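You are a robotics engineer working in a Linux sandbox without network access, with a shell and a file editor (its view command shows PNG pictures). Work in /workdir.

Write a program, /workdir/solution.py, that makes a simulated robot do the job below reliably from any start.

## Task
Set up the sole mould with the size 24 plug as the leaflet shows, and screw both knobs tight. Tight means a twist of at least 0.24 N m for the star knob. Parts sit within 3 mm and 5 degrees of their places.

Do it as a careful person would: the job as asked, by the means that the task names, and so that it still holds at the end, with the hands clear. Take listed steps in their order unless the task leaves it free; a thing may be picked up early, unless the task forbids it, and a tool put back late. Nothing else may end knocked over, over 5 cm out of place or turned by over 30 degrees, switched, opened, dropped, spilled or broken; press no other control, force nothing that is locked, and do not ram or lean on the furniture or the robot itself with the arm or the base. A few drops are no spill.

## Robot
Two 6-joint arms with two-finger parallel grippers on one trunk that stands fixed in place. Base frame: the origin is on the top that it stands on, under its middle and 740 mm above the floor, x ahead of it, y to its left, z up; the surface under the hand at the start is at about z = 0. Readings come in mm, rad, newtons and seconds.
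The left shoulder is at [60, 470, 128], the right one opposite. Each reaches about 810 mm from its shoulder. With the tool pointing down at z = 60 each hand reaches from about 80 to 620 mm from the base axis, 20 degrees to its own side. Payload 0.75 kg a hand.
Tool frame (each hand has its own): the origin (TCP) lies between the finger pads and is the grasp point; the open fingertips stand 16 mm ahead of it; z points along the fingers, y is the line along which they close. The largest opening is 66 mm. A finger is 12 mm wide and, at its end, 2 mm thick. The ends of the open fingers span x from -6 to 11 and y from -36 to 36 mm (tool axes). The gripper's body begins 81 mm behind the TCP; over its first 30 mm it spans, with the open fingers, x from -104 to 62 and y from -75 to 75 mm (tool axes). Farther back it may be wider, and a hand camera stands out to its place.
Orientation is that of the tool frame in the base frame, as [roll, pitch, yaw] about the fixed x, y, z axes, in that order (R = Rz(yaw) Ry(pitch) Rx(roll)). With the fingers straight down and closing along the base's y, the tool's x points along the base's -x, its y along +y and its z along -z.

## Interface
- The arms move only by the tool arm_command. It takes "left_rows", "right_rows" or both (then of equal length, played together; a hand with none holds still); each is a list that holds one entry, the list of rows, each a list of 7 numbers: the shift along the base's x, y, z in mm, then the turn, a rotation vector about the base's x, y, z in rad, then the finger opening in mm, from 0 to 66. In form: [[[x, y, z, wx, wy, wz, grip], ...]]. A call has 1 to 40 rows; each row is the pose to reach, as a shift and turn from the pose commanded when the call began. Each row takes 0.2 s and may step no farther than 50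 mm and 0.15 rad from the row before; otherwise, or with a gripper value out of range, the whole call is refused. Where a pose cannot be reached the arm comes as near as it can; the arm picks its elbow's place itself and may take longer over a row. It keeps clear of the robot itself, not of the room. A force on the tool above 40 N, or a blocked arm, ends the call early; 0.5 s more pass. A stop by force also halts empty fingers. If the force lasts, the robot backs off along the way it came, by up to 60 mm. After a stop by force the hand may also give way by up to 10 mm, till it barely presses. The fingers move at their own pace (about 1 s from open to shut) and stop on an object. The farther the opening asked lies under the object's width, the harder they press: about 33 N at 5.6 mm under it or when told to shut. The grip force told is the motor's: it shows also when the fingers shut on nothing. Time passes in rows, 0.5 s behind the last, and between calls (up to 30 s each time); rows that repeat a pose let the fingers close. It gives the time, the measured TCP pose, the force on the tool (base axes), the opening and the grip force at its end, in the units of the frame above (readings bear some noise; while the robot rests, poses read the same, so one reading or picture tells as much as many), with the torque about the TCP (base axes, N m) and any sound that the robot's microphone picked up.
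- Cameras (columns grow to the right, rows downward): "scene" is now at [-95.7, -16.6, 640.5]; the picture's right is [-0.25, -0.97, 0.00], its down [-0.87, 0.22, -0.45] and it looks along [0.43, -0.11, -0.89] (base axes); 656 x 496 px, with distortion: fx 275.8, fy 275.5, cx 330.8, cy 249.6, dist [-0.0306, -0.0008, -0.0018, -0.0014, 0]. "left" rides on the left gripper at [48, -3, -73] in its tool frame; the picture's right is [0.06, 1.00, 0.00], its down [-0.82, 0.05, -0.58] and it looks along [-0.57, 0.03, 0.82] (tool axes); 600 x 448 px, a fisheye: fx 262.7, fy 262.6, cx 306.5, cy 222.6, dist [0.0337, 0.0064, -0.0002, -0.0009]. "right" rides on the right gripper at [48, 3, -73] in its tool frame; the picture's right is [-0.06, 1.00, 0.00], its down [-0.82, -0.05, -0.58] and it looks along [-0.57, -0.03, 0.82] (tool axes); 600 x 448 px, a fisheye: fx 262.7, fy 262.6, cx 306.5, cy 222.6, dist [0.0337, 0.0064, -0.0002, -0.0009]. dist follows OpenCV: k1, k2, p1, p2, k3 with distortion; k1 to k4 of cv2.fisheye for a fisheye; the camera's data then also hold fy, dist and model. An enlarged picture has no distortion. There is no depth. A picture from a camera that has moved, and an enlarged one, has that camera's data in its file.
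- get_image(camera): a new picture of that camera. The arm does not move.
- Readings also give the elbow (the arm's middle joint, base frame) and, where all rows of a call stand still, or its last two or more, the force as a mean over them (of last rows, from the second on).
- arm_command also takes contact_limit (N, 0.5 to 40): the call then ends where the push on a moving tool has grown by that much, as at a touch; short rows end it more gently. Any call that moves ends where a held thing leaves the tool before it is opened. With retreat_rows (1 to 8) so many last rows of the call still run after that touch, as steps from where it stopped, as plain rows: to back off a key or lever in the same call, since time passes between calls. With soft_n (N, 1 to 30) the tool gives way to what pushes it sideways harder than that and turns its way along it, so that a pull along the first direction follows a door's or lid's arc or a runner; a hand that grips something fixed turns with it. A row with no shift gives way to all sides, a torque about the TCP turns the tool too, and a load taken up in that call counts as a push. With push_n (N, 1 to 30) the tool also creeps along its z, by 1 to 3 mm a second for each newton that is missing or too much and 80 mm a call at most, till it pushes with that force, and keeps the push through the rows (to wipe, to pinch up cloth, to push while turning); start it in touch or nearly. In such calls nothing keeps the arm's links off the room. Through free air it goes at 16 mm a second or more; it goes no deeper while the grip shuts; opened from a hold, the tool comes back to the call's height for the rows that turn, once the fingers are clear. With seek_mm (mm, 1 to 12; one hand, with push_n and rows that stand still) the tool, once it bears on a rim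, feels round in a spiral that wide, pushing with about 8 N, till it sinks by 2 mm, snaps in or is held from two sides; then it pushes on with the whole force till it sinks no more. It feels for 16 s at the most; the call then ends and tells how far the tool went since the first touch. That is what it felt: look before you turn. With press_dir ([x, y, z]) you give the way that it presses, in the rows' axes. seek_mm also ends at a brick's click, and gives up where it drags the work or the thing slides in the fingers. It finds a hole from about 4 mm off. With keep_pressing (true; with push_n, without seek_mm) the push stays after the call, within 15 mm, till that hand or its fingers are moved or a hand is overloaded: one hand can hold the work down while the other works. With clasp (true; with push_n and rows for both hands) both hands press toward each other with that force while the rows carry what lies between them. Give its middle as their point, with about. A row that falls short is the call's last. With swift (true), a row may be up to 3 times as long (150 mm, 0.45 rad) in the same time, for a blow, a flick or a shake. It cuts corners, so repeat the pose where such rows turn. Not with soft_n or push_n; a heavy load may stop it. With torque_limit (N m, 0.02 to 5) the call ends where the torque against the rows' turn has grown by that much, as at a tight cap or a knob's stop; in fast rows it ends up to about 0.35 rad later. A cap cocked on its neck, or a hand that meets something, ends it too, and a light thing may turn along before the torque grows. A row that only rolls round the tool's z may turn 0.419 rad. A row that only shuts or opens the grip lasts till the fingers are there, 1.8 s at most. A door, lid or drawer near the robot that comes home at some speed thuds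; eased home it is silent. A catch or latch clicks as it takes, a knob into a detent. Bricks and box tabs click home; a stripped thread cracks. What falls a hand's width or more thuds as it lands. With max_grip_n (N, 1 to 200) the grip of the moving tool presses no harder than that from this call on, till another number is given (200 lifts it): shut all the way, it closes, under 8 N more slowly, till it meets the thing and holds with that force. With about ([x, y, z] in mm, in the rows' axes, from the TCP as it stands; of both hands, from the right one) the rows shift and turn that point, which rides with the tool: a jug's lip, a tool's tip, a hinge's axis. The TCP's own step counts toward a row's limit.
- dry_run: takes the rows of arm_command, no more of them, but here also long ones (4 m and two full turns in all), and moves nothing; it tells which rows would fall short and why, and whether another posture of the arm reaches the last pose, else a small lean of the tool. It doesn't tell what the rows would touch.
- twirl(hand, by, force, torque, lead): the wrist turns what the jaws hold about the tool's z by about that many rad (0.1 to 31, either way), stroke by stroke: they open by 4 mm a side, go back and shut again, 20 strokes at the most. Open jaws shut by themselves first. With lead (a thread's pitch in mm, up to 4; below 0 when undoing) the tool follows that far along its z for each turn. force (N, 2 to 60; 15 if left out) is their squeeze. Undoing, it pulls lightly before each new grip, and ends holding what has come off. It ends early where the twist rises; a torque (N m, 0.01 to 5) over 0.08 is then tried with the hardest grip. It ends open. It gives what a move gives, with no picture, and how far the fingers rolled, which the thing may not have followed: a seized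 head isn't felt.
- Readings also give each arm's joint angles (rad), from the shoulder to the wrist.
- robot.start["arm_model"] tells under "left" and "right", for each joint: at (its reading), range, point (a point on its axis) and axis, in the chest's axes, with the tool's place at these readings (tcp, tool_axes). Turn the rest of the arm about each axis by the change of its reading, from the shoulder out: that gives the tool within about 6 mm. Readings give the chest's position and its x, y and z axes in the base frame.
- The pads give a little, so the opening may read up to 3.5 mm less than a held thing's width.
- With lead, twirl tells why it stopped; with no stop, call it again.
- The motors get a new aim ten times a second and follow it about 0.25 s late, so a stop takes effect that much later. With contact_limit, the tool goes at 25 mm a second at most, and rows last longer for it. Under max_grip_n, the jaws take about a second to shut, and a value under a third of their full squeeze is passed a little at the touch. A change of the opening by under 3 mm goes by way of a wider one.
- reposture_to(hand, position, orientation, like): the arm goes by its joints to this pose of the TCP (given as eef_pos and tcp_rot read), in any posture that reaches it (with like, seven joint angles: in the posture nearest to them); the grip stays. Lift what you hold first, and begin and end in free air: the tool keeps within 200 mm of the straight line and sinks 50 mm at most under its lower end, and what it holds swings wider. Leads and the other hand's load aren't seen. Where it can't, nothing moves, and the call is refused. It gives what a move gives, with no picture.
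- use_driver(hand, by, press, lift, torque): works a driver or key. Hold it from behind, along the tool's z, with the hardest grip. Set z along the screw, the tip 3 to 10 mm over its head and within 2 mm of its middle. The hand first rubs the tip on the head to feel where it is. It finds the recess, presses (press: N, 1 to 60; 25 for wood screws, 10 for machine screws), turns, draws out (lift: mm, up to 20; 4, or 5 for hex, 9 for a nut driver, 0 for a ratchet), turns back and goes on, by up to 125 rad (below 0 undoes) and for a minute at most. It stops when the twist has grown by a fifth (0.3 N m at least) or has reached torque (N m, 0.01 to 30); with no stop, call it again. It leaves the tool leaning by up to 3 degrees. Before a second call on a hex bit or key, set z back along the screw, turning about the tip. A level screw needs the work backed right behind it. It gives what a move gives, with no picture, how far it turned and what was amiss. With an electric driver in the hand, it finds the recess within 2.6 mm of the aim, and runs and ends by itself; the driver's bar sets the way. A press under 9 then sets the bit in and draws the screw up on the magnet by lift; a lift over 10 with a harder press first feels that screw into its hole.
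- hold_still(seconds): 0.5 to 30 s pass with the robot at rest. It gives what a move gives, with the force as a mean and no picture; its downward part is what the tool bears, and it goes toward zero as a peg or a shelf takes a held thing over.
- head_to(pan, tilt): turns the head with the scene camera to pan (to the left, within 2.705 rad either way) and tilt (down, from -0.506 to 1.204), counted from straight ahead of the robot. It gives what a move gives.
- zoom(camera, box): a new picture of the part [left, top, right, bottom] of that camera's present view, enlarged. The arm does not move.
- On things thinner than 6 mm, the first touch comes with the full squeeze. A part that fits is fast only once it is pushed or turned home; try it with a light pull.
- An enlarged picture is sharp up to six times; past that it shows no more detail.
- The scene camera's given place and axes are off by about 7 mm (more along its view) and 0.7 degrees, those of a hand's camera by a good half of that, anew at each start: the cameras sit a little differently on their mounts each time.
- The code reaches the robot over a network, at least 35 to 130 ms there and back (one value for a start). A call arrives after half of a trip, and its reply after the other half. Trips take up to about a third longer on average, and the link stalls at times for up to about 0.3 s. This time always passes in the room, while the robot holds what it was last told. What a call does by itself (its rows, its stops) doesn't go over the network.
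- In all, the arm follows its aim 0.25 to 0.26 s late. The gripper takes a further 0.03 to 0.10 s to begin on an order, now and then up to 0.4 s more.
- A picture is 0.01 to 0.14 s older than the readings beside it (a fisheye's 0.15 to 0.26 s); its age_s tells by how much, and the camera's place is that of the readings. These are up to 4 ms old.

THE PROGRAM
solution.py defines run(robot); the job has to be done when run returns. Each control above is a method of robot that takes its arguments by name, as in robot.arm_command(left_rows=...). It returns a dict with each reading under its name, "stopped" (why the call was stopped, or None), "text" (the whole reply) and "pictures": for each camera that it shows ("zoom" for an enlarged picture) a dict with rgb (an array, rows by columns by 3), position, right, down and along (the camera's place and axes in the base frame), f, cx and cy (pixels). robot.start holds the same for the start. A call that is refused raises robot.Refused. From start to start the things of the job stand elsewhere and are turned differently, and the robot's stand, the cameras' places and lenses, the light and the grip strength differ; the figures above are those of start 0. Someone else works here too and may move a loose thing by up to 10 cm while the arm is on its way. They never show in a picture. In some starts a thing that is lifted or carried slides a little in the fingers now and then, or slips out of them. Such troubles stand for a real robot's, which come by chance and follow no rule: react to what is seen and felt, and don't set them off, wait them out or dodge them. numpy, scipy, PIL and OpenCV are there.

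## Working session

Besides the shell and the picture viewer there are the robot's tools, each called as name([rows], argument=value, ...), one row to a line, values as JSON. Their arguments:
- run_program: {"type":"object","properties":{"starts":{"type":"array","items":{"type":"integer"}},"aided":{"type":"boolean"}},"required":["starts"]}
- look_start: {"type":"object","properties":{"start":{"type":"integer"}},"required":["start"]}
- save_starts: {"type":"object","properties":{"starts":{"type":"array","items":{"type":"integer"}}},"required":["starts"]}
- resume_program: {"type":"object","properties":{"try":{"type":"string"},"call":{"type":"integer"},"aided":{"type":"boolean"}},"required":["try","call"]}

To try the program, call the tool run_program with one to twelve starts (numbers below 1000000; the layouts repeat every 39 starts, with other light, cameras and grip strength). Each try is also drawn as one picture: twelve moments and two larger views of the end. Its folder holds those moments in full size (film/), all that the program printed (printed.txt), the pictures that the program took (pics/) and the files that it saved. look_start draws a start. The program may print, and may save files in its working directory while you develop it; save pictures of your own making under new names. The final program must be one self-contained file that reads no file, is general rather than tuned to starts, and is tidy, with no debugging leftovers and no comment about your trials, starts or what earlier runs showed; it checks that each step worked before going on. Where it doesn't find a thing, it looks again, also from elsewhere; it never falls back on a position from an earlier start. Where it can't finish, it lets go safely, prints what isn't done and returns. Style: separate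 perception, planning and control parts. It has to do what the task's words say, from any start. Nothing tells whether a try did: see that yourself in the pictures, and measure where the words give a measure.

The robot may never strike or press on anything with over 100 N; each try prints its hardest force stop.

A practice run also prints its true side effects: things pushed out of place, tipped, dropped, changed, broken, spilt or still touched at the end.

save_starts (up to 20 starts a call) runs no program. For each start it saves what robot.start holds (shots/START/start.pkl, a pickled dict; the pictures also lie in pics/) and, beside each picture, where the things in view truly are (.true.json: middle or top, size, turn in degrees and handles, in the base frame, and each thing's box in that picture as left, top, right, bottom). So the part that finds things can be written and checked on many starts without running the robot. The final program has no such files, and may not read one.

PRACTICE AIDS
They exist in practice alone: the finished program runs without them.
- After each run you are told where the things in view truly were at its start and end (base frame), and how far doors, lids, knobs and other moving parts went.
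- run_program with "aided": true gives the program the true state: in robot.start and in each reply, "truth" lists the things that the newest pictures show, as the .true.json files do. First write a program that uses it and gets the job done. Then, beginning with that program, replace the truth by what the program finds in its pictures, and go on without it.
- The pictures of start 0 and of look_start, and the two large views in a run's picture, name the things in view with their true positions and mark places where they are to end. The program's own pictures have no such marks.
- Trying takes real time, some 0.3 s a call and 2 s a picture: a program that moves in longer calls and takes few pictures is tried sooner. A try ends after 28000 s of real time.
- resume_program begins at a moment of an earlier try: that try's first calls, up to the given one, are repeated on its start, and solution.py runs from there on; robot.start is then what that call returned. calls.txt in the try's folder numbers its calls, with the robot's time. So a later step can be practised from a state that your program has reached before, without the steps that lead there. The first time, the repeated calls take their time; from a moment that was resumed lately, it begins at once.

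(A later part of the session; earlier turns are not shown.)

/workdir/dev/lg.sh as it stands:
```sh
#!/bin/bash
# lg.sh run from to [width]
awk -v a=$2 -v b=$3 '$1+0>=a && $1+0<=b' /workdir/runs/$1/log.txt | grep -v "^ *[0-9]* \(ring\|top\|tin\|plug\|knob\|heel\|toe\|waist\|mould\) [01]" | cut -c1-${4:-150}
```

```bash
cd /workdir; for s in 34 35 36 37 38 40 43 50 22 23 28 32; do echo "== $s"; grep -h "Not done\|plug turned\|tight at\|sits \|ROUTE\|While\|not parked" runs/053_start$s/log.txt | cut -c1-110 | tr '\n' ';' | sed 's/  */ /g' | cut -c1-900; echo; grep -i "hardest\|force" runs/053_start$s/printed.txt | head -3; done
```

```text
== 34
 74 sits heel -17.8 -17.8 [-173. 159.1 -17.8 -0. 0. -104.5]; 128 sits heel -0.2 -0.1 [-0.2 0.3 -0.1 0.1 0.1 0.2]; 190 sits toe 0.1 0.2 [ 0.1 -0.4 0.1 0. -0.1 -0.3]; 259 sits waist -0.5 -0.0 [ 0.2 0.1 -0.3 0.6 0. 0. ]; 336 plug turned by -0.1; 508 sits ring 0.2 0.4 [ 0.3 0.1 0.3 -0. -0. -0.2]; 577 sits top 0.5 0.8 [0.3 0.5 0.7 0. 0.1 0.1]; 732 tight at 0.21897005957647764; 869 tight at 0.3757739916664349;

== 35
 97 sits heel -0.2 0.1 [-0.2 0.1 0. 0.1 -0.3 -0.1]; 160 sits toe 0.0 0.2 [ 0.4 -0.3 0.1 -0. -0.2 -0.1]; 227 sits waist -0.1 0.6 [-0.2 -0.9 0.2 0.3 0.5 -0.3]; 303 plug turned by -1.6; 379 sits ring 0.1 0.3 [-0. -0.3 0.2 0. -0.1 0. ]; 447 sits top 0.2 0.3 [ 0.4 0.6 0.3 -0. -0. -0. ]; 584 tight at 0.5319648951111233; 730 tight at -0.05544569048961989;

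== 36
 85 sits heel -0.3 0.2 [ 0.4 0.4 0. 0.3 -0.3 -0.3]; 143 sits toe -0.1 0.2 [ 0.1 -0.2 0. -0.2 -0.2 -0.1]; 201 sits waist -0.2 0.3 [ 0.6 -0.7 0.1 0.3 0.4 -0.2]; 275 plug turned by 1.5; 350 sits ring -0.1 0.4 [-0.1 -0. 0.2 0. -0.2 0.2]; 422 sits top 0.3 0.5 [-0.2 0.7 0.4 -0. -0.1 0.3]; 554 tight at 0.6092604165729725; 687 tight at 0.39983428649087926;

== 37
 92 sits heel -0.3 0.2 [ 0.4 -5.1 0. 0.4 0.4 -2.4]; 149 sits heel -0.1 0.0 [-1. -2.9 -0. 0.1 0. 0.6]; 179 sits heel -0.4 0.1 [-1.4 -3. -0.1 0.1 0.6 1. ]; 233 sits heel -0.8 -0.1 [-0.9 -0.1 -0.4 0.1 0.8 -0.1]; 310 sits toe -0.2 0.1 [-0.2 -0.5 0. -0.2 -0.1 -0.2]; 368 sits waist -0.2 0.4 [-0.2 -0.9 0.1 0.3 0.4 0. ]; 471 plug turned by 0.4; 549 sits ring 0.3 0.4 [ 0.2 0.2 0.3 -0. 0. 0.1]; 644 sits top -0.2 0.7 [ 0.2 0.8 0.3 0.2 -0.1 0. ]; 787 tight at -0.07451619896652772; 922 tight at 0.8592951742202288;

== 38
 93 sits heel -0.3 -0.1 [-0. 0.3 -0.2 -0.2 -0. -0.2]; 151 sits toe -0.1 0.1 [ 0.1 -0.5 0.1 -0. -0.2 -0.2]; 223 sits waist -0.6 0.5 [-0.4 0.2 0. 1.1 0.4 -0.1]; 280 plug turned by -0.2; 368 sits ring -0.1 0.3 [-0.5 0.6 0.1 -0.1 -0. 0.1]; 436 sits top 0.2 0.6 [ 0.5 0.1 0.4 -0.1 -0. -0. ]; 765 tight at -0.04906271263905637;1078 tight at 0.8283361210223177;

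== 40
 77 sits heel -17.8 -17.8 [-114.5 -9.2 -17.8 -0. -0. -162.4]; 137 sits heel -0.8 -0.3 [-0.5 0.4 -0.5 0. 0.7 -0.2]; 199 sits toe -0.1 0.0 [-0.3 -0.4 -0. -0.1 -0. -0. ]; 257 sits waist -0.6 -0.3 [-0.4 -0.4 -0.5 -0.3 -0.1 -0.1]; 320 plug turned by 1.1; 413 sits ring 0.2 0.4 [-0. 0. 0.3 -0. -0. 0. ]; 479 sits top 0.1 0.6 [ 0.3 0.5 0.3 0. 0.2 -0.1]; 620 tight at 0.1105463198481047; 800 tight at 0.8606989786428656;

== 43
 84 sits heel -0.0 0.1 [ 0.1 0.6 0.1 -0.1 0.1 -0.2]; 145 sits toe -0.1 0.2 [-0.2 -0.2 0. 0. -0.2 -0.1]; 209 sits waist -0.7 0.3 [ 0.2 0.8 -0.2 0.8 0.5 0.1]; 290 plug turned by 1.5; 367 sits ring -0.2 0.5 [-0.2 0.8 0.2 -0.1 -0.1 -0.3]; 440 sits top -0.4 0.8 [-0.3 0.5 0.2 0.3 0.1 0. ]; 593 tight at -0.39586971878787125; 811 tight at 0.90107896061145;

== 50
 84 sits heel -0.2 0.0 [-0.3 0.6 -0.1 0.1 0.2 -0.3]; 145 sits toe -0.2 0.2 [ 0. -0.5 -0. -0. -0.4 -0.1]; 203 sits waist -0.5 -0.2 [-0.3 -0.2 -0.4 -0.4 -0. 0. ]; 301 plug turned by -9.2; 318 plug turned by 2.1; 425 sits ring -0.0 0.4 [ 0. -0.3 0.2 -0. -0.1 0.2]; 512 sits top 0.3 0.6 [-0.2 0.4 0.5 -0.1 0. -0.2]; 654 tight at 0.004592425854333726; 840 tight at 0.9009290523569362;

== 22
 88 sits heel -17.8 -17.8 [-156.7 70.9 -17.8 -0. 0. 87.4]; 143 sits heel -0.1 0.2 [-0.3 0.4 0. -0.1 0.3 -0.1]; 199 sits toe -0.1 0.0 [-0. -0.4 -0. 0.1 -0. 0. ]; 256 sits waist -0.3 0.5 [-0.4 0.3 0.1 0.5 0.5 -0.1]; 318 plug turned by -5.2; 335 plug turned by 2.4; 451 sits ring 0.1 0.5 [-0.3 -0.2 0.3 -0. -0.2 -0.1]; 553 sits top -0.2 0.6 [ 0.2 0.7 0.2 0.1 -0.2 -0. ]; 696 tight at 0.16914766931176217; 742 sits knob -51.2 -21.0 [ -81. -305.3 -36.1 0.2 -78.8 -105.3]; 784 sits knob -45.9 -13.2 [-100.8 -402.3 -29.6 94. 7. 53.7]; 838 sits knob -46.0 -13.3 [ -37.8 -275.3 -29.6 94.2 7.1 53.6];1025 tight at 0.40720813839377;

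== 23
 84 sits heel -0.2 -0.1 [-0.4 -0. -0.1 -0. -0.1 0.2]; 143 sits toe -0.2 -0.1 [-0.3 -0.5 -0.1 -0. 0. -0.1]; 215 sits waist -0.4 0.6 [-0.4 -0.7 0.1 0.9 0.4 0. ]; 274 plug turned by 2.6; 357 sits ring -0.0 0.4 [ 0.2 -0.2 0.2 0.1 -0.1 0.3]; 424 sits top -0.2 0.9 [-0.2 0.2 0.3 0.3 0. -0.1]; 568 tight at -0.19000713981667872; 701 tight at 0.09274754849992206;

== 28
 85 sits heel -0.6 -0.2 [-0.7 -0.6 -0.4 0.2 0.3 -0.4]; 270 sits toe -0.5 0.5 [-0.2 -0.2 0.1 -0.7 0.3 0.4]; 332 sits waist -0.3 0.6 [-0.1 -0.8 0.2 0.6 0.5 -0.1]; 390 plug turned by -3.6; 407 plug turned by -2.1; 481 sits ring 0.3 0.6 [-0.6 0.3 0.4 -0. 0.1 0. ]; 554 sits top -0.0 0.3 [-0.2 0.3 0.2 -0. -0.1 0.1]; 685 tight at 0.7695265322496212; 835 tight at 0.5439712329680972;

== 32
 83 sits heel 0.0 0.1 [ 0.1 0.7 0.1 -0. -0. -0.4]; 147 sits toe 0.1 0.2 [-0.1 -0.1 0.1 -0. 0. -0.2]; 219 sits waist -0.7 -0.4 [-0.2 -0.2 -0.5 -0.3 -0.1 -0.5]; 282 plug turned by 0.7; 381 sits ring -0.4 0.6 [-0.2 -0. 0.1 -0.1 0.3 -0.1]; 484 sits top -0.0 0.7 [ 0.5 0.5 0.4 0.2 -0. 0.1]; 526 sits knob -51.0 -20.6 [ -74.4 -148.2 -35.8 64.9 56.7 124.2]; 703 tight at 0.7697785716442951; 894 tight at 0.7322992091359737;
```

```bash
cd /workdir; dev/lg.sh 053_start38 505 680 170 | grep -v settle | head -120
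```

```text
 509   held 0.92 [ 0.  -0.   0.   0.   0.1 -0. ]
 509     TRUE star  [ 402. -155.   74.] mine-true [1.6 0.7 0.8] yaw 151.0 -29.8
 509   hover [-0.2  0.2 -1.  -0.   0.1  0. ] [ 1.  2.  4.  5. -2. -5.]
 514   held 0.92 [-0.   0.   0.1 -0.1  0.1 -0. ]
 514     TRUE star  [ 404. -154.   74.] mine-true [1.3 0.6 0.8] yaw 150.0 -29.9
 514   rim 11.8 low 14.0 high 14.6 [ 1.6  1.3 14.3  0.8 -0.6 -0.1] 13.1
 517   held 0.92 [-0.2  0.   0.2 -0.1 -0.2  0.1]
 517     TRUE star  [ 404. -154.   74.] mine-true [1.4 1.2 0.7] yaw 150.0 -30.0
 517   rim 11.8 low 13.8 high 14.5 [ 1.7  1.9 14.2  0.8 -0.8 -0.1] 8.8
 520   held 0.94 [-0.  -0.  -0.   0.1 -0.1 -0. ]
 520     TRUE star  [ 403. -154.   80.] mine-true [1.1 0.6 0.2] yaw 150.0 -29.9
 525   held 0.94 [ 0.   0.   0.  -0.1  0.   0. ]
 525     TRUE star  [ 401. -155.   75.] mine-true [1.5 1.1 0.3] yaw 151.0 -29.7
 525   hover [-1.3  0.6 -0.5  0.1 -0.   0.1] [-1.  3. -0.  5.  2. -1.]
 529   hover [ 0.3 -0.5 -0.4  0.   0.   0. ] [-0.  3. -1.  4.  3.  1.]
 534   held 0.94 [-0.  -0.   0.   0.   0.1  0. ]
 534     TRUE star  [ 402. -156.   74.] mine-true [1.7 1.3 0.9] yaw 150.0 -30.1
 534   hover [-0.2 -0.2 -0.9 -0.   0.4 -0.3] [0. 2. 0. 3. 1. 0.]
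 539   held 0.94 [-0.2 -0.   0.1  0.  -0.2  0.1]
 539     TRUE star  [ 404. -155.   74.] mine-true [0.9 0.7 0.1] yaw 150.0 -30.0
 539   rim 11.8 low 13.5 high 13.8 [ 1.2  0.3 13.6  0.3 -0.3 -0.1] 11.4
 542   held 0.95 [ 0.1  0.  -0.1  0.   0.1 -0.1]
 542     TRUE star  [ 404. -155.   74.] mine-true [1.5 1.4 0.1] yaw 150.0 -30.0
 542   rim 11.8 low 13.4 high 13.8 [ 1.7  1.  13.6  0.6 -0.3 -0.2] 11.4
 545   held 0.95 [-0.   0.   0.1 -0.1 -0.  -0.1]
 545     TRUE star  [ 402. -155.   81.] mine-true [2.  1.2 0.3] yaw 150.0 -30.1
 550   held 0.95 [-0.  -0.  -0.  -0.  -0.   0.1]
 550     TRUE star  [ 402. -155.   75.] mine-true [1.8 0.6 1.1] yaw 150.0 -30.1
 550   hover [ 0.   0.2  0.3 -0.  -0.1 -0.3] [-1.  3. -1.  6.  5. -4.]
 554   hover [-0.3 -0.3 -0.1  0.1  0.2  0.3] [ 0.  3. -1.  4.  4.  0.]
 559   held 0.95 [ 0.   0.  -0.   0.   0.  -0.1]
 559     TRUE star  [ 403. -155.   75.] mine-true [1.  0.8 0.9] yaw 150.0 -30.0
 559   hover [ 0.2  0.4  0.1  0.1 -0.  -0.1] [ 0.  3. -1.  3.  4. -1.]
 564   held 0.96 [ 0. -0. -0.  0.  0. -0.]
 564     TRUE star  [ 404. -155.   74.] mine-true [1.8 0.6 0.1] yaw 150.0 -30.2
 564   rim 11.8 low 13.4 high 13.7 [ 2.1  0.2 13.6  0.4 -0.4 -0.4] 10.7
 567   held 0.96 [-0.   0.  -0.   0.  -0.1 -0. ]
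 567     TRUE star  [ 404. -155.   74.] mine-true [1.4 0.7 0.1] yaw 150.0 -29.9
 567   rim 11.8 low 13.5 high 13.7 [ 1.6  0.3 13.6  0.4 -0.2 -0.1] 9.1
 570   held 0.96 [-0.  0. -0. -0. -0. -0.]
 570     TRUE star  [ 402. -155.   81.] mine-true [1.8 0.7 0.4] yaw 151.0 -29.7
 575   held 0.96 [ 0.  -0.   0.  -0.   0.1  0.1]
 575     TRUE star  [ 402. -155.   75.] mine-true [1.8 0.9 0.9] yaw 150.0 -30.0
 575   hover [-0.   0.4  0.1 -0.   0.1 -0.2] [-1.  0.  3.  7. -1. -5.]
 579   hover [-0.2  0.5  0.   0.2  0.1  0.3] [ 0. -0.  3.  4. -2. -1.]
 584   held 0.96 [ 0.  -0.  -0.   0.1 -0.   0. ]
 584     TRUE star  [ 402. -155.   75.] mine-true [1.1 0.9 0.5] yaw 150.0 -30.0
 584   hover [-0.7  0.5 -0.3  0.1  0.1 -0.1] [-0.  0.  2.  3.  0. -2.]
 589   held 0.96 [-0.  0.  0. -0. -0. -0.]
 589     TRUE star  [ 403. -156.   75.] mine-true [1.2 0.8 0.5] yaw 150.0 -29.8
 589   hover [ 0.4 -0.6 -0.3  0.1 -0.1  0. ] [1. 1. 1. 2. 1. 0.]
 594   held 0.95 [-0.  0.  0. -0.  0.  0.]
 594     TRUE star  [ 402. -156.   75.] mine-true [1.4 1.  0.7] yaw 151.0 -29.7
 594   hover [-0.4 -0.4 -0.1  0.1 -0.1  0.1] [1. 1. 0. 2. 1. 1.]
 599   held 0.96 [ 0.  -0.   0.   0.   0.  -0.1]
 599     TRUE star  [ 404. -155.   74.] mine-true [ 1.8  0.9 -0.2] yaw 150.0 -30.3
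 599   rim 11.8 low 13.1 high 13.4 [ 2.1  0.5 13.3  0.2 -0.4 -0.4] 11.9
 602   held 0.97 [-0.   0.   0.  -0.  -0.1 -0. ]
 602     TRUE star  [ 404. -155.   74.] mine-true [1.2 1.2 0. ] yaw 150.0 -30.1
 602   rim 11.8 low 13.3 high 13.7 [ 1.4  0.8 13.5  0.5 -0.3 -0.2] 9.6
 603 Setback: the star knob does not go in
 609   held 0.97 [ 0.1 -0.1  0.  -0.1  0.1  0.2]
 609     TRUE star  [ 402. -261.   68.] mine-true [1.5 1.9 0.9] yaw 150.0 -30.0
 614   held 0.93 [-0.3 -0.   0.2  0.  -0.  -0.5]
 614     TRUE star  [ 403. -252.   20.] mine-true [2.  1.5 0.3] yaw 150.0 -29.7
 616     descend 3.2 [-0.4 -0.1  3.4 -0.   0.1  0.3] 1.2
 618     descend -0.5 [ 0.9  1.1  0.7  0.2 -0.1  0. ] 5.3
 628 {23: (0.97, -89.1), 24: (0.77, -95.0), 25: (0.89, -90.9)}
 629 {23: (0.88, -89.8), 24: (0.75, -87.8), 25: (0.96, -91.3)}
 630 MOVE knob right 0.0 w 34.5 slant 0.00 rest 0.0 True [246.   5.  -0.] (np.float64(0.0), array([ 404., -155.]))
 643   at [-0.7 -0.3 -0.1  0.1  0.1  0. ]
 644   gripped 34.3 34.5 27.2
 647   held 0.81 [-0.4  0.   0.4 -1.   0.2 -0.2]
 647     TRUE star  [244.   2.  68.] mine-true [ 2.2  2.5 -0.5] yaw -175.0 5.8
 652   held 0.82 [-0.1  0.  -0.2  0.1 -0.7 -0.3]
 652     TRUE star  [ 403. -156.  123.] mine-true [ 2.6  0.7 -0.6] yaw 90.0 -89.6
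 655   held 0.86 [ 0.3 -0.  -0.3  0.2  0.5  0.3]
 655     TRUE star  [ 401. -156.   83.] mine-true [ 2.3  1.3 -0.8] yaw 90.0 -90.2
 660   held 0.89 [-0.  -0.  -0.  -0.  -0.1 -0.2]
 660     TRUE star  [ 401. -155.   76.] mine-true [ 1.9  1.1 -1.2] yaw 90.0 -90.0
 660   hover [-0.9  0.6 -1.   0.1 -0.1 -0.1] [-0.  0. -3. -2.  6. -4.]
 664   hover [ 0.3 -1.3  0.9 -0.1 -0.1  0.4] [ 0.  2. -4. -1.  6. -1.]
 669   held 0.87 [-0.  -0.   0.   0.2 -0.   0.1]
 669     TRUE star  [ 402. -156.   77.] mine-true [ 1.9  1.3 -1.1] yaw 90.0 -89.9
 669   hover [ 0.1 -0.2  0.1 -0.2  0.1 -0.1] [-0.  2. -3.  0.  5. -2.]
 674   held 0.93 [-0.   0.1 -0.1 -0.2 -0.3  0.1]
 674     TRUE star  [ 402. -156.   69.] mine-true [ 2.2  1.  -0.5] yaw 90.0 -89.9
 674   rim 11.8 low 7.9 high 8.1 [ 0.4 -0.5  8.  -0.3 -0.1 -0.1] 4.2
 676   down [ 0.4 -0.5  8.  -0.3 -0.1 -0.1] 9.6
```

```bash
cd /workdir; dev/lg.sh 053_start38 790 935 130 | grep -v "settle\|held" | head -70; echo; dev/lg.sh 053_start37 60 235 150 | grep -v "settle\|held\|{" | head -70
```

```text
 793     TRUE star  [326.  15. 135.] mine-true [ 2.   1.2 -1.6] yaw 180.0 0.3
 796     TRUE star  [326.  16.  81.] mine-true [1.6 2.2 1. ] yaw 180.0 -0.6
 801     TRUE star  [327.  14.  74.] mine-true [2.1 1.9 1. ] yaw -178.0 0.4
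 801   hover [ 0.1 -1.9 -0.8 -2.4 -1.3  0.2] [ 1.  2. -3.  1.  4.  0.]
 805   hover [-0.4  0.  -0.1  0.   0.1 -0. ] [ 2.  3. -4. -0.  5.  0.]
 810     TRUE star  [327.  16.  75.] mine-true [2.2 0.9 0.5] yaw -178.0 -0.1
 810   hover [ 0.  -0.7 -0.3 -1.5 -0.7 -0.3] [ 2.  2. -3. -0.  3.  1.]
 815     TRUE star  [327.  16.  75.] mine-true [2.2 1.2 0.5] yaw -177.0 0.5
 815   hover [-0.2 -0.1 -0.3 -0.3  0.4  0.4] [ 1.  2. -4. -0.  4.  1.]
 820     TRUE star  [330.  16.  75.] mine-true [1.6 0.8 0.2] yaw -178.0 0.2
 820   rim 11.8 low 14.6 high 14.8 [ 2.4 -0.4 14.7  0.2 -0.2 -0. ] 8.1
 823     TRUE star  [330.  15.  74.] mine-true [2.2 0.8 0.8] yaw -178.0 0.4
 823   rim 11.8 low 14.2 high 14.4 [ 2.8 -1.5 14.3 -0.   0.4  0.2] 10.5
 826     TRUE star  [330.  14.  83.] mine-true [1.6 1.2 0.5] yaw -178.0 0.2
 831     TRUE star  [326.  17.  75.] mine-true [2.2 0.6 0.9] yaw -178.0 0.4
 831   hover [-1.1  0.3  0.1  0.   0.2  0.3] [-0.  3. -4. -0.  4.  1.]
 835   hover [ 1.2 -0.7 -0.6 -0.2 -0.   0. ] [ 0.  1. -2.  1.  2.  1.]
 840     TRUE star  [327.  17.  75.] mine-true [1.9 0.6 1.1] yaw -178.0 0.2
 840   hover [-0.4  0.2  0.3 -0.3 -0.  -0. ] [-0.  0. -0.  2. -0.  1.]
 845     TRUE star  [331.  16.  74.] mine-true [2.3 0.5 1. ] yaw -178.0 -0.0
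 845   rim 11.8 low 14.3 high 14.6 [ 4.  -0.6 14.5  0.6 -0.  -0.2] 13.1
 848     TRUE star  [332.  16.  74.] mine-true [1.7 0.4 0.8] yaw -178.0 0.1
 848   rim 11.8 low 14.1 high 14.4 [ 4.3 -0.7 14.3  0.5  0.  -0. ] 7.5
 851     TRUE star  [331.  14.  80.] mine-true [2.2 1.2 0.6] yaw -178.0 0.2
 856     TRUE star  [328.  17.  75.] mine-true [1.8 0.5 0.3] yaw -179.0 -0.0
 856   hover [ 0.5  0.2 -0.5 -0.  -0.  -0.2] [-1. -1.  2.  5.  1. -2.]
 860   hover [-0.  -0.7  0.3 -0.   0.3 -0.1] [ 0. -1.  2.  3. -1. -1.]
 865     TRUE star  [328.  17.  75.] mine-true [1.4 0.5 0.5] yaw -178.0 0.1
 865   hover [ 0.1  0.3 -0.3 -0.1 -0.1 -0.1] [-0. -1.  2.  5. -0. -2.]
 870     TRUE star  [330.  16.  75.] mine-true [1.6 0.6 0.1] yaw -179.0 0.0
 870   rim 11.8 low 14.4 high 14.7 [ 2.4 -0.5 14.6  0.3 -0.4 -0.2] 7.4
 873     TRUE star  [330.  15.  74.] mine-true [1.9 0.7 0.7] yaw -179.0 -0.2
 873   rim 11.8 low 14.1 high 14.3 [ 2.6 -1.4 14.2  0.4  0.  -0.4] 7.8
 876     TRUE star  [329.  14.  80.] mine-true [1.8 0.9 1.1] yaw -178.0 0.0
 881     TRUE star  [327.  17.  75.] mine-true [1.4 0.6 1. ] yaw -178.0 0.4
 881   hover [-0.9  0.4  0.2  0.2  0.   0.2] [-1.  2. -3.  3.  2.  2.]
 885   hover [ 1.3 -0.5 -0.2  0.  -0.2 -0.2] [-0.  3. -4.  4.  4.  1.]
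 890     TRUE star  [328.  16.  75.] mine-true [1.5 1.1 0.7] yaw -178.0 0.2
 890   hover [ 0.1 -0.2 -0.1 -0.2  0.4  0. ] [ 0.  1. -1.  3.  1.  1.]
 895     TRUE star  [330.  16.  74.] mine-true [2.  0.8 1. ] yaw -179.0 0.1
 895   rim 11.8 low 14.4 high 14.6 [ 2.7 -0.4 14.5  0.2 -0.2 -0.1] 9.0
 898     TRUE star  [331.  16.  74.] mine-true [1.7 0.7 0.9] yaw -179.0 0.1
 898   rim 11.8 low 14.2 high 14.6 [ 3.3 -0.4 14.4  0.6  0.1 -0.1] 8.6
 901     TRUE star  [330.  15.  80.] mine-true [1.7 1.1 0.8] yaw -179.0 -0.1
 906     TRUE star  [327.  17.  75.] mine-true [1.7 0.8 0.8] yaw -179.0 -0.1
 906   hover [-0.7  0.6  0.   0.   0.2 -0.2] [-0.  0.  0.  2. -0. -2.]
 910   hover [ 1.2 -0.5 -0.5 -0.   0.1 -0.3] [ 1. -0.  1.  2. -0. -3.]
 915     TRUE star  [327.  16.  75.] mine-true [2.  1.2 0.3] yaw -178.0 0.4
 915   hover [-0.3 -0.1 -0.5 -0.2 -0.1  0.3] [ 0.  0. -0.  3.  1. -3.]
 920     TRUE star  [330.  16.  75.] mine-true [ 1.5  1.  -0.1] yaw -178.0 0.3
 920   rim 11.8 low 14.3 high 14.5 [ 2.3 -0.2 14.4  0.3 -0.2  0.2] 8.5
 923     TRUE star  [331.  16.  75.] mine-true [ 1.5  1.2 -0.1] yaw -179.0 0.1
 923   rim 11.8 low 14.2 high 14.6 [ 3.2  0.1 14.4  0.7 -0.1 -0.1] 9.3
 924 Setback: the star knob does not go in
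 929     TRUE star  [232. -59.  69.] mine-true [2.7 0.7 0.9] yaw -179.0 0.2
 934     TRUE star  [227. -50.  21.] mine-true [2.2 0.4 1.9] yaw -178.0 0.9

  63 Setback: the heel insert has slipped
  85   patch [370. -30.  26.]
  85   attitudes heel [(1.33, 0.88, 0.0), (1.33, 0.88, 0.0), (1.26, 0.79, 1.7), (1.22, 0.86, 1.2), (1.22, 0.86, 1.2), (1.14, 0.71, 1.0)]
  85   faces [(1.332, 0.882, 0.01), (1.278, 0.804, 2.98)] tread 12.42
  92   attitudes heel [(1.45, 0.97, 0.0), (1.44, 0.96, 0.0), (1.43, 0.96, 0.0), (1.43, 0.95, 0.1), (1.43, 0.95, 0.0), (1.36, 0.9, 0.3)]
  92   faces [(1.432, 0.957, 0.01), (1.325, 0.854, 3.14)] tread 12.43
  92   identified 0.96 [363.2 -28.2  25.7] tilt 0.01 True
  92   sits heel -0.3 0.2 [ 0.4 -5.1  0.   0.4  0.4 -2.4]
  95 MOVE heel right 2.09 w 46.6 slant 0.01 rest 0.0 True [363. -28.  18.] (np.float64(0.0), array([363., -23.]))
 100   inspect heel 0.96 [ 0.1  0.1 -0.1 -0.2 -0.1 -0.1]
 103   inspect heel 0.94 [ 0.1  0.   0.   0.3 -0.2  0.1]
 109   at [ 0.4 -0.  -0.1 -0.1 -0.1  0. ]
 110   gripped 45.1 46.6 25.7
 113     TRUE heel  [365. -21.  82.] mine-true [-2.  -6.9 -0.2] yaw -93.0 -93.8
 117     TRUE heel  [366. -17.  84.] mine-true [-2.3 -7.4 -0.7] yaw -90.0 -90.9
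 120     TRUE heel  [364. -16.  43.] mine-true [-1.3 -6.6  0.2] yaw -90.0 -90.7
 125     TRUE heel  [365. -18.  37.] mine-true [-2.3 -6.5 -0.2] yaw -90.0 -90.6
 125   hover [-0.   0.1 -0.2  0.  -0.2  0. ] [ 1. -1.  0. -1.  2.  2.]
 129   hover [ 0.4 -0.2  0.4  0.1  0.  -0.1] [ 2. -0. -1. -1.  3.  2.]
 134     TRUE heel  [364. -17.  37.] mine-true [-1.5 -7.4 -0. ] yaw -90.0 -90.4
 134   hover [-0.2  0.1  0.  -0.3 -0.3  0.2] [ 1. -1.  0. -0.  2.  2.]
 139     TRUE heel  [364. -17.  30.] mine-true [ 0.2 -6.7  1.1] yaw -90.0 -91.8
 139   rim 7.8 low 2.9 high 7.6 [ 0.7  1.1  5.5  1.2  5.1 -1.1] 1.9
 142     TRUE heel  [363. -19.  26.] mine-true [ 1.8 -6.7  3. ] yaw -90.0 -91.7
 142   rim 7.8 low 1.7 high 5.7 [ 1.6 -1.3  3.4 -1.5  3.8 -1.1] -1.0
 145   down [ 2.  -2.1  3.9 -0.3  0.3 -0.5] -1.2
 149   inspect heel 0.96 [-3.  -0.7 -0.   0.1  0.   1.1]
 149   sits heel -0.1 0.0 [-1.  -2.9 -0.   0.1  0.   0.6]
 149 Setback: the heel insert does not sit in its place
 172   patch [367. -27.  26.]
 172   attitudes heel [(1.29, 0.85, 0.0), (1.29, 0.85, 0.0), (1.29, 0.85, 0.0), (1.29, 0.85, 0.0), (1.29, 0.85, 0.0), (1.28, 0.84, 0.0)]
 172   faces [(1.286, 0.847, 0.01), (1.201, 0.723, 2.93)] tread 12.96
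 179   attitudes heel [(1.39, 0.92, 0.0), (1.39, 0.92, 0.0), (1.37, 0.9, 0.0), (1.33, 0.87, 0.3), (1.32, 0.87, 0.4), (1.3, 0.84, 0.7)]
 179   faces [(1.399, 0.928, 0.01), (1.342, 0.875, 3.01)] tread 12.45
 179   identified 0.93 [361.4 -26.1  25.5] tilt 0.01 True
 179   sits heel -0.4 0.1 [-1.4 -3.  -0.1  0.1  0.6  1. ]
 182 MOVE heel right 2.15 w 46.6 slant 0.01 rest 0.0 True [361. -26.  18.] (np.float64(0.0), array([363., -23.]))
 187   inspect heel 0.96 [-0.2  0.  -0.5 -0.3  0.7 -0.2]
 190   inspect heel 0.9 [ 0.3  0.1  0.4  0.  -0.8  0.1]
 196   at [ 0.1 -0.4 -0.2  0.1 -0.  -0.3]
 197   gripped 45.1 46.6 25.2
 200     TRUE heel  [364. -19.  80.] mine-true [-2.5 -7.  -0.7] yaw -90.0 -90.7
 204     TRUE heel  [363. -17.  82.] mine-true [-1.6 -7.2 -0.1] yaw -90.0 -90.7
 207     TRUE heel  [364. -16.  43.] mine-true [-1.7 -7.   0.2] yaw -90.0 -90.8
 212     TRUE heel  [364. -17.  36.] mine-true [-1.4 -7.4 -0.4] yaw -90.0 -90.6
 212   hover [-0.2  0.2 -1.4 -0.  -0.   0. ] [ 2. -2.  1. -1.  4.  3.]
 216   hover [ 0.  -0.5  0.8 -0.2 -0.   0.1] [ 2. -1.  1.  0.  2.  3.]
 221     TRUE heel  [364. -17.  37.] mine-true [-1.5 -7.2 -0. ] yaw -90.0 -91.0
 221   hover [-0.3  0.4  0.   0.1  0.  -0.3] [ 1. -1.  1.  0.  2.  1.]
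 226     TRUE heel  [364. -18.  29.] mine-true [-1.6 -7.1 -0.3] yaw -90.0 -91.4
 226   rim 7.8 low 2.2 high 3.7 [-0.6 -0.4  3.1  0.5  1.4 -0.8] 0.0
 229   down [-0.7 -0.   0.5 -0.4  0.2 -0.3] -1.1
 233   inspect heel 0.98 [-0.2 -0.1 -0.4  0.1  0.8  0.2]
 233   sits heel -0.8 -0.1 [-0.9 -0.1 -0.4  0.1  0.8 -0.1]
 233 Done: heel insert
 233 CHECKPOINT ck1 233 300.4 real 436
```

```bash
cd /workdir; cat src/10_geometry.py src/15_arms.py src/20_shapes.py
```

```text
# ======================================================================================================
# Geometry
# ======================================================================================================

UP = np.array([0.0, 0.0, 1.0])


def turn(vector):
    return cv2.Rodrigues(np.asarray(vector, float))[0]


def turn_vector(rotation):
    return Rotation.from_matrix(rotation).as_rotvec()


def about_y(angle):
    c, s = np.cos(angle), np.sin(angle)
    return np.array([[c, 0, s], [0, 1, 0], [-s, 0, c]])


def about_z(angle):
    c, s = np.cos(angle), np.sin(angle)
    return np.array([[c, -s, 0], [s, c, 0], [0, 0, 1]])


def frame(rotation=None, place=(0, 0, 0)):
    pose = np.eye(4)
    if rotation is not None:
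        pose[:3, :3] = rotation
    pose[:3, 3] = place
    return pose


def flat(x, y, yaw=0.0, z=0.0):
    return frame(about_z(yaw), (x, y, z))


def inverse(pose):
    return frame(pose[:3, :3].T, -pose[:3, :3].T @ pose[:3, 3])


def carry(pose, points):
    return np.asarray(points, float) @ pose[:3, :3].T + pose[:3, 3]


def shifted(pose, by):
    return frame(pose[:3, :3], pose[:3, 3] + by)


def nudged(pose, step):
    """The pose shifted by step[:3] and turned about its own origin by step[3:], both in world axes."""
    return frame(turn(step[3:]) @ pose[:3, :3], pose[:3, 3] + step[:3])


def difference(pose, other):
    """The step that takes other to pose."""
    return np.r_[pose[:3, 3] - other[:3, 3], turn_vector(pose[:3, :3] @ other[:3, :3].T)]


def yaw_of(pose):
    return np.arctan2(pose[1, 0], pose[0, 0])


def tilt_of(pose):
    return np.arccos(np.clip(pose[2, 2], -1, 1))


def wrapped(angle, period=2 * np.pi):
    return (angle + period / 2) % period - period / 2


def norm(vectors):
    return np.linalg.norm(vectors, axis=-1)


def unit(vectors):
    return vectors / (norm(vectors)[..., None] + 1e-12)


def fingers_down(yaw):
    """The tool's axes with the fingers straight down and its x along the given heading."""
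    return about_z(yaw) @ np.diag([1.0, -1.0, -1.0])


# ---- The arms. Joints: waist, shoulder, elbow, forearm roll, wrist pitch, wrist roll. ----

SIDES = {"left": -1, "right": 1}
UPPER_ARM = np.array([59.55, 0.0, 300.0])
FOREARM = 300.0
WRIST_TO_TCP = 199.7


def wound_like(joints, reference):
    """The angles that give the same pose with the wrist wound as near as can be to a reference."""
    flipped = joints * (1, 1, 1, 1, -1, 1) + (0, 0, 0, np.pi, 0, np.pi)
    return reference + min((wrapped(option - reference) for option in (joints, flipped)), key=norm)


class Kinematics:
    def __init__(self, start, side):
        model = start["arm_model"][side]
        self.sense = SIDES[side]
        self.shoulder = np.add(model["point"][1], start["chest position"])
        self.limits = np.delete(np.array(model["range"]), 2, 0)

    def chain(self, joints):
        """The tool's pose, and a point on each joint's axis with that axis."""
        rotation, point, points, axes = np.eye(3), self.shoulder, [], []
        links = (0 * UP, UPPER_ARM, FOREARM * UP, 0 * UP, 0 * UP, WRIST_TO_TCP * UP)
        for angle, rolls, link in zip(joints, (1, 0, 0, 1, 0, 1), links):
            points.append(point)
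            axes.append(self.sense * rotation[:, 2] if rolls else rotation[:, 1])
            rotation = rotation @ (about_z(self.sense * angle) if rolls else about_y(angle))
            point = point + rotation @ link
        return frame(rotation, point), np.array(points), np.array(axes)

    def pose(self, joints):
        return self.chain(joints)[0]

    def joints(self, pose):
        """The joint angles with the elbow up; a pose out of reach gives the stretched arm."""
        wrist = pose[:3, 3] - WRIST_TO_TCP * pose[:3, 2] - self.shoulder
        heading, out = np.arctan2(wrist[1], wrist[0]), np.hypot(wrist[0], wrist[1])
        upper, kink = norm(UPPER_ARM), np.arctan2(UPPER_ARM[0], UPPER_ARM[2])
        bend = np.arccos(np.clip((wrist @ wrist - upper ** 2 - FOREARM ** 2) / (2 * upper * FOREARM), -1, 1))
        lift = np.arctan2(out, wrist[2]) - np.arctan2(FOREARM * np.sin(bend), upper + FOREARM * np.cos(bend)) - kink
        hand = (about_z(heading) @ about_y(lift + bend + kink)).T @ pose[:3, :3]
        return np.array([self.sense * heading, lift, bend + kink, self.sense * np.arctan2(hand[1, 2], hand[0, 2]),
                         np.arccos(np.clip(hand[2, 2], -1, 1)), self.sense * np.arctan2(hand[2, 1], -hand[2, 0])])


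# ---- Shapes. A part's frame lies under its middle, with x from heel to toe. ----

def respaced(points, step=0.5):
    loop = np.r_[points, points[:1]]
    run = np.r_[0, np.cumsum(norm(np.diff(loop, axis=0)))]
    at = np.linspace(0, run[-1], int(run[-1] / step), endpoint=False)
    return np.c_[np.interp(at, run, loop[:, 0]), np.interp(at, run, loop[:, 1])]


def outward(outline):
    along = unit(np.roll(outline, -1, 0) - np.roll(outline, 1, 0))
    return np.c_[along[:, 1], -along[:, 0]]


def circle(radius, middle=(0, 0), ripple=0.0):
    angle = np.linspace(0, 2 * np.pi, 240, endpoint=False)
    return respaced((radius + ripple * np.cos(6 * angle))[:, None] * np.c_[np.cos(angle), np.sin(angle)] + middle)


def rectangle(length, width, radius=0.0, middle=(0, 0)):
    points = []
    for k, corner in enumerate([(1, 1), (-1, 1), (-1, -1), (1, -1)]):
        angle = np.linspace(k, k + 1, 8) * np.pi / 2
        centre = np.multiply(corner, (length / 2 - radius, width / 2 - radius))
        points.extend(centre + (radius + 1e-3) * np.c_[np.cos(angle), np.sin(angle)])
    return respaced(np.array(points) + middle)


SOLE_POINTS = [
    (78.0, 3.0), (76.7, 10.4), (70.6, 19.1), (60.0, 26.0), (49.9, 29.6), (39.9, 31.1), (30.0, 31.4), (20.0, 30.5),
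    (10.0, 28.5), (0.1, 26.3), (-10.0, 25.0), (-20.0, 24.7), (-35.0, 24.9), (-50.0, 24.7), (-60.0, 23.2),
    (-70.2, 18.3), (-76.3, 9.6), (-77.9, -1.0), (-76.0, -10.5), (-69.8, -18.7), (-59.9, -23.6), (-50.0, -25.3),
    (-35.0, -26.0), (-20.0, -27.2), (-5.0, -29.2), (10.0, -31.3), (20.0, -32.2), (30.0, -32.0), (40.0, -30.5),
    (50.0, -27.8), (60.2, -23.3), (70.2, -15.6), (76.5, -5.0)]


def sole(inset=0.0, first=-99.0, last=99.0):
    """The cavity's outline, drawn in by inset and cut off at two places along its length."""
    loop = np.array(SOLE_POINTS + SOLE_POINTS[:1], float)
    run = np.r_[0, np.cumsum(norm(np.diff(loop, axis=0)))]
    outline = CubicSpline(run, loop, bc_type="periodic")(np.linspace(0, run[-1], 1600, endpoint=False))
    outline -= inset * outward(outline)
    return respaced(outline[(outline[:, 0] >= first) & (outline[:, 0] <= last)])


class Prism:
    """An upright prism with holes. edges names the edges that show: t(op), b(ottom) and s(ides)."""

    def __init__(self, outline, bottom, top, holes=(), edges="tbs", hole_edges="tb"):
        self.bottom, self.top, self.radius = bottom, top, norm(outline).max()
        self.loops = [(outline, outward(outline), edges)] + [(hole, -outward(hole), hole_edges) for hole in holes]
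        self.corner = outline.min(0) - 12
        size = np.ceil((outline.max(0) + 12 - self.corner) * 4).astype(int)
        inside = np.zeros(size[::-1], np.uint8)
        for k, (loop, _, _) in enumerate(self.loops):
            cv2.fillPoly(inside, [np.rint((loop - self.corner) * 64).astype(np.int32)], int(k == 0), shift=4)
        self.depth = (cv2.distanceTransform(inside, cv2.DIST_L2, 5)
                      - cv2.distanceTransform(1 - inside, cv2.DIST_L2, 5)) / 4

    def depth_at(self, points):
        """How far the points lie inside the outline, seen from above; below zero outside it."""
        cell = np.rint((points[..., :2] - self.corner) * 4).astype(int)
        return self.depth[np.clip(cell[..., 1], 0, len(self.depth) - 1),
                          np.clip(cell[..., 0], 0, self.depth.shape[1] - 1)]

    def hides(self, points, eye, margin):
        """Which points the prism, grown by margin, covers for the eye."""
        ray = unit(eye - points)
        crossings = (np.array([[self.bottom], [self.top]]) - points[:, 2]) / np.where(ray[:, 2], ray[:, 2], 1e-6)
        first = np.maximum(crossings.min(0), 1.0)
        last = np.min([crossings.max(0), norm(eye - points),
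                       (norm(points[:, :2]) + self.radius) / (norm(ray[:, :2]) + 1e-6)], 0)
        passing = points[:, None] + np.linspace(first, last, 7).T[..., None] * ray[:, None]
        return (first < last) & (self.depth_at(passing).max(1) > -margin)

    def edge_points(self, eye, spacing):
        """Rows of point, direction and weight along the edges that are turned to the eye."""
        rows = []
        for loop, normal, edges in self.loops:
            facing = np.sum(normal * unit(eye[:2] - loop), 1)
            wall = np.sum(normal * (eye[:2] - loop), 1) / np.hypot(norm(eye[:2] - loop), eye[2] - self.bottom)
            smooth = np.sum(np.roll(normal, 2, 0) * np.roll(normal, -2, 0), 1) > 0.7
            chosen = smooth & (np.arange(len(loop)) % int(np.clip(spacing * 2, 1, len(loop) // 12)) == 0)
            along = np.c_[-normal[:, 1], normal[:, 0], np.zeros(len(loop))]
            for letter, height, keep, weight in (("t", self.top, chosen, 1.0),
                                                 ("b", self.bottom, chosen & ((wall > 0.1) | (eye[2] < self.bottom)), 0.5)):
                if letter in edges:
                    count = keep.sum()
                    rows.append(np.c_[loop[keep], np.full(count, height), along[keep], np.full(count, weight)])
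            if "s" in edges:
                heights = np.arange(self.bottom + 1.5, self.top - 1, min(spacing, 3.0))
                for k in np.flatnonzero(facing * np.roll(facing, -1) < 0):
                    rows.append(np.c_[np.tile(loop[k], (len(heights), 1)), heights,
                                      np.tile([0, 0, 1, 0.7], (len(heights), 1))])
        return np.concatenate(rows) if rows else np.zeros((0, 7))


MOULD_TOP = 25.6
CAVITY_FLOOR = 17.8
INSERT_HEIGHT = 15.7
RING_THICKNESS = 13.9
TOP_BOSS = 2.6
TOP_THICKNESS = 10.1
PLATES_TOP = MOULD_TOP + RING_THICKNESS + TOP_THICKNESS - TOP_BOSS
POST_TOP = 43.0
STUD_TOP = 59.8
POSTS = ((-86.0, -37.0), (86.0, 37.0))
PLUG_IN_WAIST = (-1.0, 0.1)
PLATE_HOLES = [circle(6.75, POSTS[0]), circle(8.75, POSTS[1])]

# Where each part's frame lies in the mould's frame when the part is in its place.
SEATS = {
    "heel": flat(-54.0, -0.65, z=CAVITY_FLOOR),
    "toe": flat(44.1, -0.4, z=CAVITY_FLOOR),
    "waist": flat(-9.9, -1.3, z=CAVITY_FLOOR),
    "plug": flat(-10.9, -1.2, z=CAVITY_FLOOR),
    "ring": flat(0, 0, z=MOULD_TOP),
    "top": flat(0, 0, z=MOULD_TOP + RING_THICKNESS - TOP_BOSS),
}

SHAPES = {
    "mould": [Prism(rectangle(230, 144), CAVITY_FLOOR, MOULD_TOP, [sole(0.15)], edges="t"),
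              Prism(rectangle(230, 144), 0, CAVITY_FLOOR, edges="b"),
              Prism(circle(5.9, POSTS[0]), MOULD_TOP, 46, edges="bs"),
              Prism(circle(7.95, POSTS[1]), MOULD_TOP, 46, edges="bs"),
              Prism(circle(3.9, POSTS[0]), 50, STUD_TOP - 1, edges="s"),
              Prism(circle(3.9, POSTS[1]), 50, STUD_TOP - 1, edges="s"),
              Prism(circle(3.0, POSTS[0]), STUD_TOP - 1, STUD_TOP, edges="t"),
              Prism(circle(3.0, POSTS[1]), STUD_TOP - 1, STUD_TOP, edges="t"),
              Prism(rectangle(266, 16), 2, CAVITY_FLOOR, edges="")],
    "heel": [Prism(sole(0.87, last=-30.7) - (-54.0, -0.65), 0, INSERT_HEIGHT)],
    "toe": [Prism(sole(0.81, first=10.9) - (44.1, -0.4), 0, INSERT_HEIGHT)],
    "waist": [Prism(sole(1.11, -27.75, 13.35) - (-7.2, -1.2), 0, INSERT_HEIGHT, [circle(9.46, PLUG_IN_WAIST)])],
    "plug": [Prism(circle(8.8), 0, 15.4)],
    "ring": [Prism(rectangle(210, 110, 6.3), 0, RING_THICKNESS, [sole()] + PLATE_HOLES)],
    "top": [Prism(rectangle(210, 110, 6.3), 0, TOP_THICKNESS, PLATE_HOLES, hole_edges="t"),
            Prism(rectangle(60, 12.2, 1), TOP_THICKNESS, 35, edges="bs"),
            Prism(rectangle(68, 21, 2), 35, 42, edges="")],
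    "knob": [Prism(circle(16.76, ripple=1.31), 12.9, 26.5), Prism(circle(12.15), 0, 12.9, edges="bs")],
    "leaflet": [Prism(rectangle(24, 420), 0, 6, edges="")]
    + [Prism(rectangle(200 - 0.57 * z, 432, middle=(83 + 0.285 * z, 0)), z, z + 22, edges="")
       for z in range(0, 264, 22)],
    "tin": [Prism(circle(49), 0, 60)],
    "pole": [Prism(circle(55), 0, 40), Prism(circle(32), 40, 700)],
    "foot": [Prism(circle(95), 0, 9), Prism(circle(62), 9, 170)],
}
PERIOD = {"plug": 0.0, "tin": 0.0, "knob": np.pi / 3}
RADIUS = {kind: max(prism.radius for prism in shape) for kind, shape in SHAPES.items()}
LARGE = ("mould", "ring", "top")
INSERTS = ("heel", "toe", "waist")
# Turns an insert over about its length, which leaves its outline nearly the same.
FLIP = frame(np.diag([1.0, -1.0, -1.0]), INSERT_HEIGHT * UP)
# The slope of the tread's lines on the tops of heel and toe.
CHEVRON = 0.27
# The tilts at which a round part that has fallen may come to rest.
RESTS = {"plug": (0.0, np.pi / 2, np.pi), "knob": (0.0, 1.19, np.pi / 2, np.pi)}


def middle_of(kind):
    return SHAPES[kind][0].top / 2 * UP


def grounded(kind, axes):
    """The pose with these axes in which a part touches the table, its middle over the origin."""
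    lowest = min((prism.loops[0][0] @ axes[2, :2]).min() + height * axes[2, 2]
                 for prism in SHAPES[kind] for height in (prism.bottom, prism.top))
    return frame(axes, (*-(axes @ middle_of(kind))[:2], -lowest))


def resting(kind, tilt):
    """The pose of a part that lies at the origin with its top tilted toward x."""
    return grounded(kind, about_y(tilt) @ about_z(np.pi / 6 if tilt else 0))


DIGITS = {
    2: [(-4.1, 1.8), (-3.5, 2.6), (-2.4, 2.85), (-1.2, 2.5), (-0.8, 1.4), (-1.35, 0.2), (-3.5, -1.7), (-4.1, -2.7),
        (-0.5, -2.7)],
    3: [(1.0, 1.85), (1.6, 2.65), (2.7, 2.9), (3.9, 2.5), (4.3, 1.55), (3.7, 0.5), (2.3, 0.05), (3.85, -0.35),
        (4.45, -1.45), (3.9, -2.5), (2.6, -2.85), (1.4, -2.5), (0.9, -1.65)],
    4: [(3.7, -3.0), (3.7, 2.85), (0.65, -1.3), (4.8, -1.3)],
    5: [(4.55, 2.8), (1.5, 2.8), (1.2, 0.3), (2.85, 0.8), (4.1, 0.3), (4.55, -1.0), (4.0, -2.4), (2.65, -2.85),
        (1.45, -2.5), (1.0, -1.8)],
}
PLUG_SIZES = (23, 24, 25)
WANTED_SIZE = 24
```

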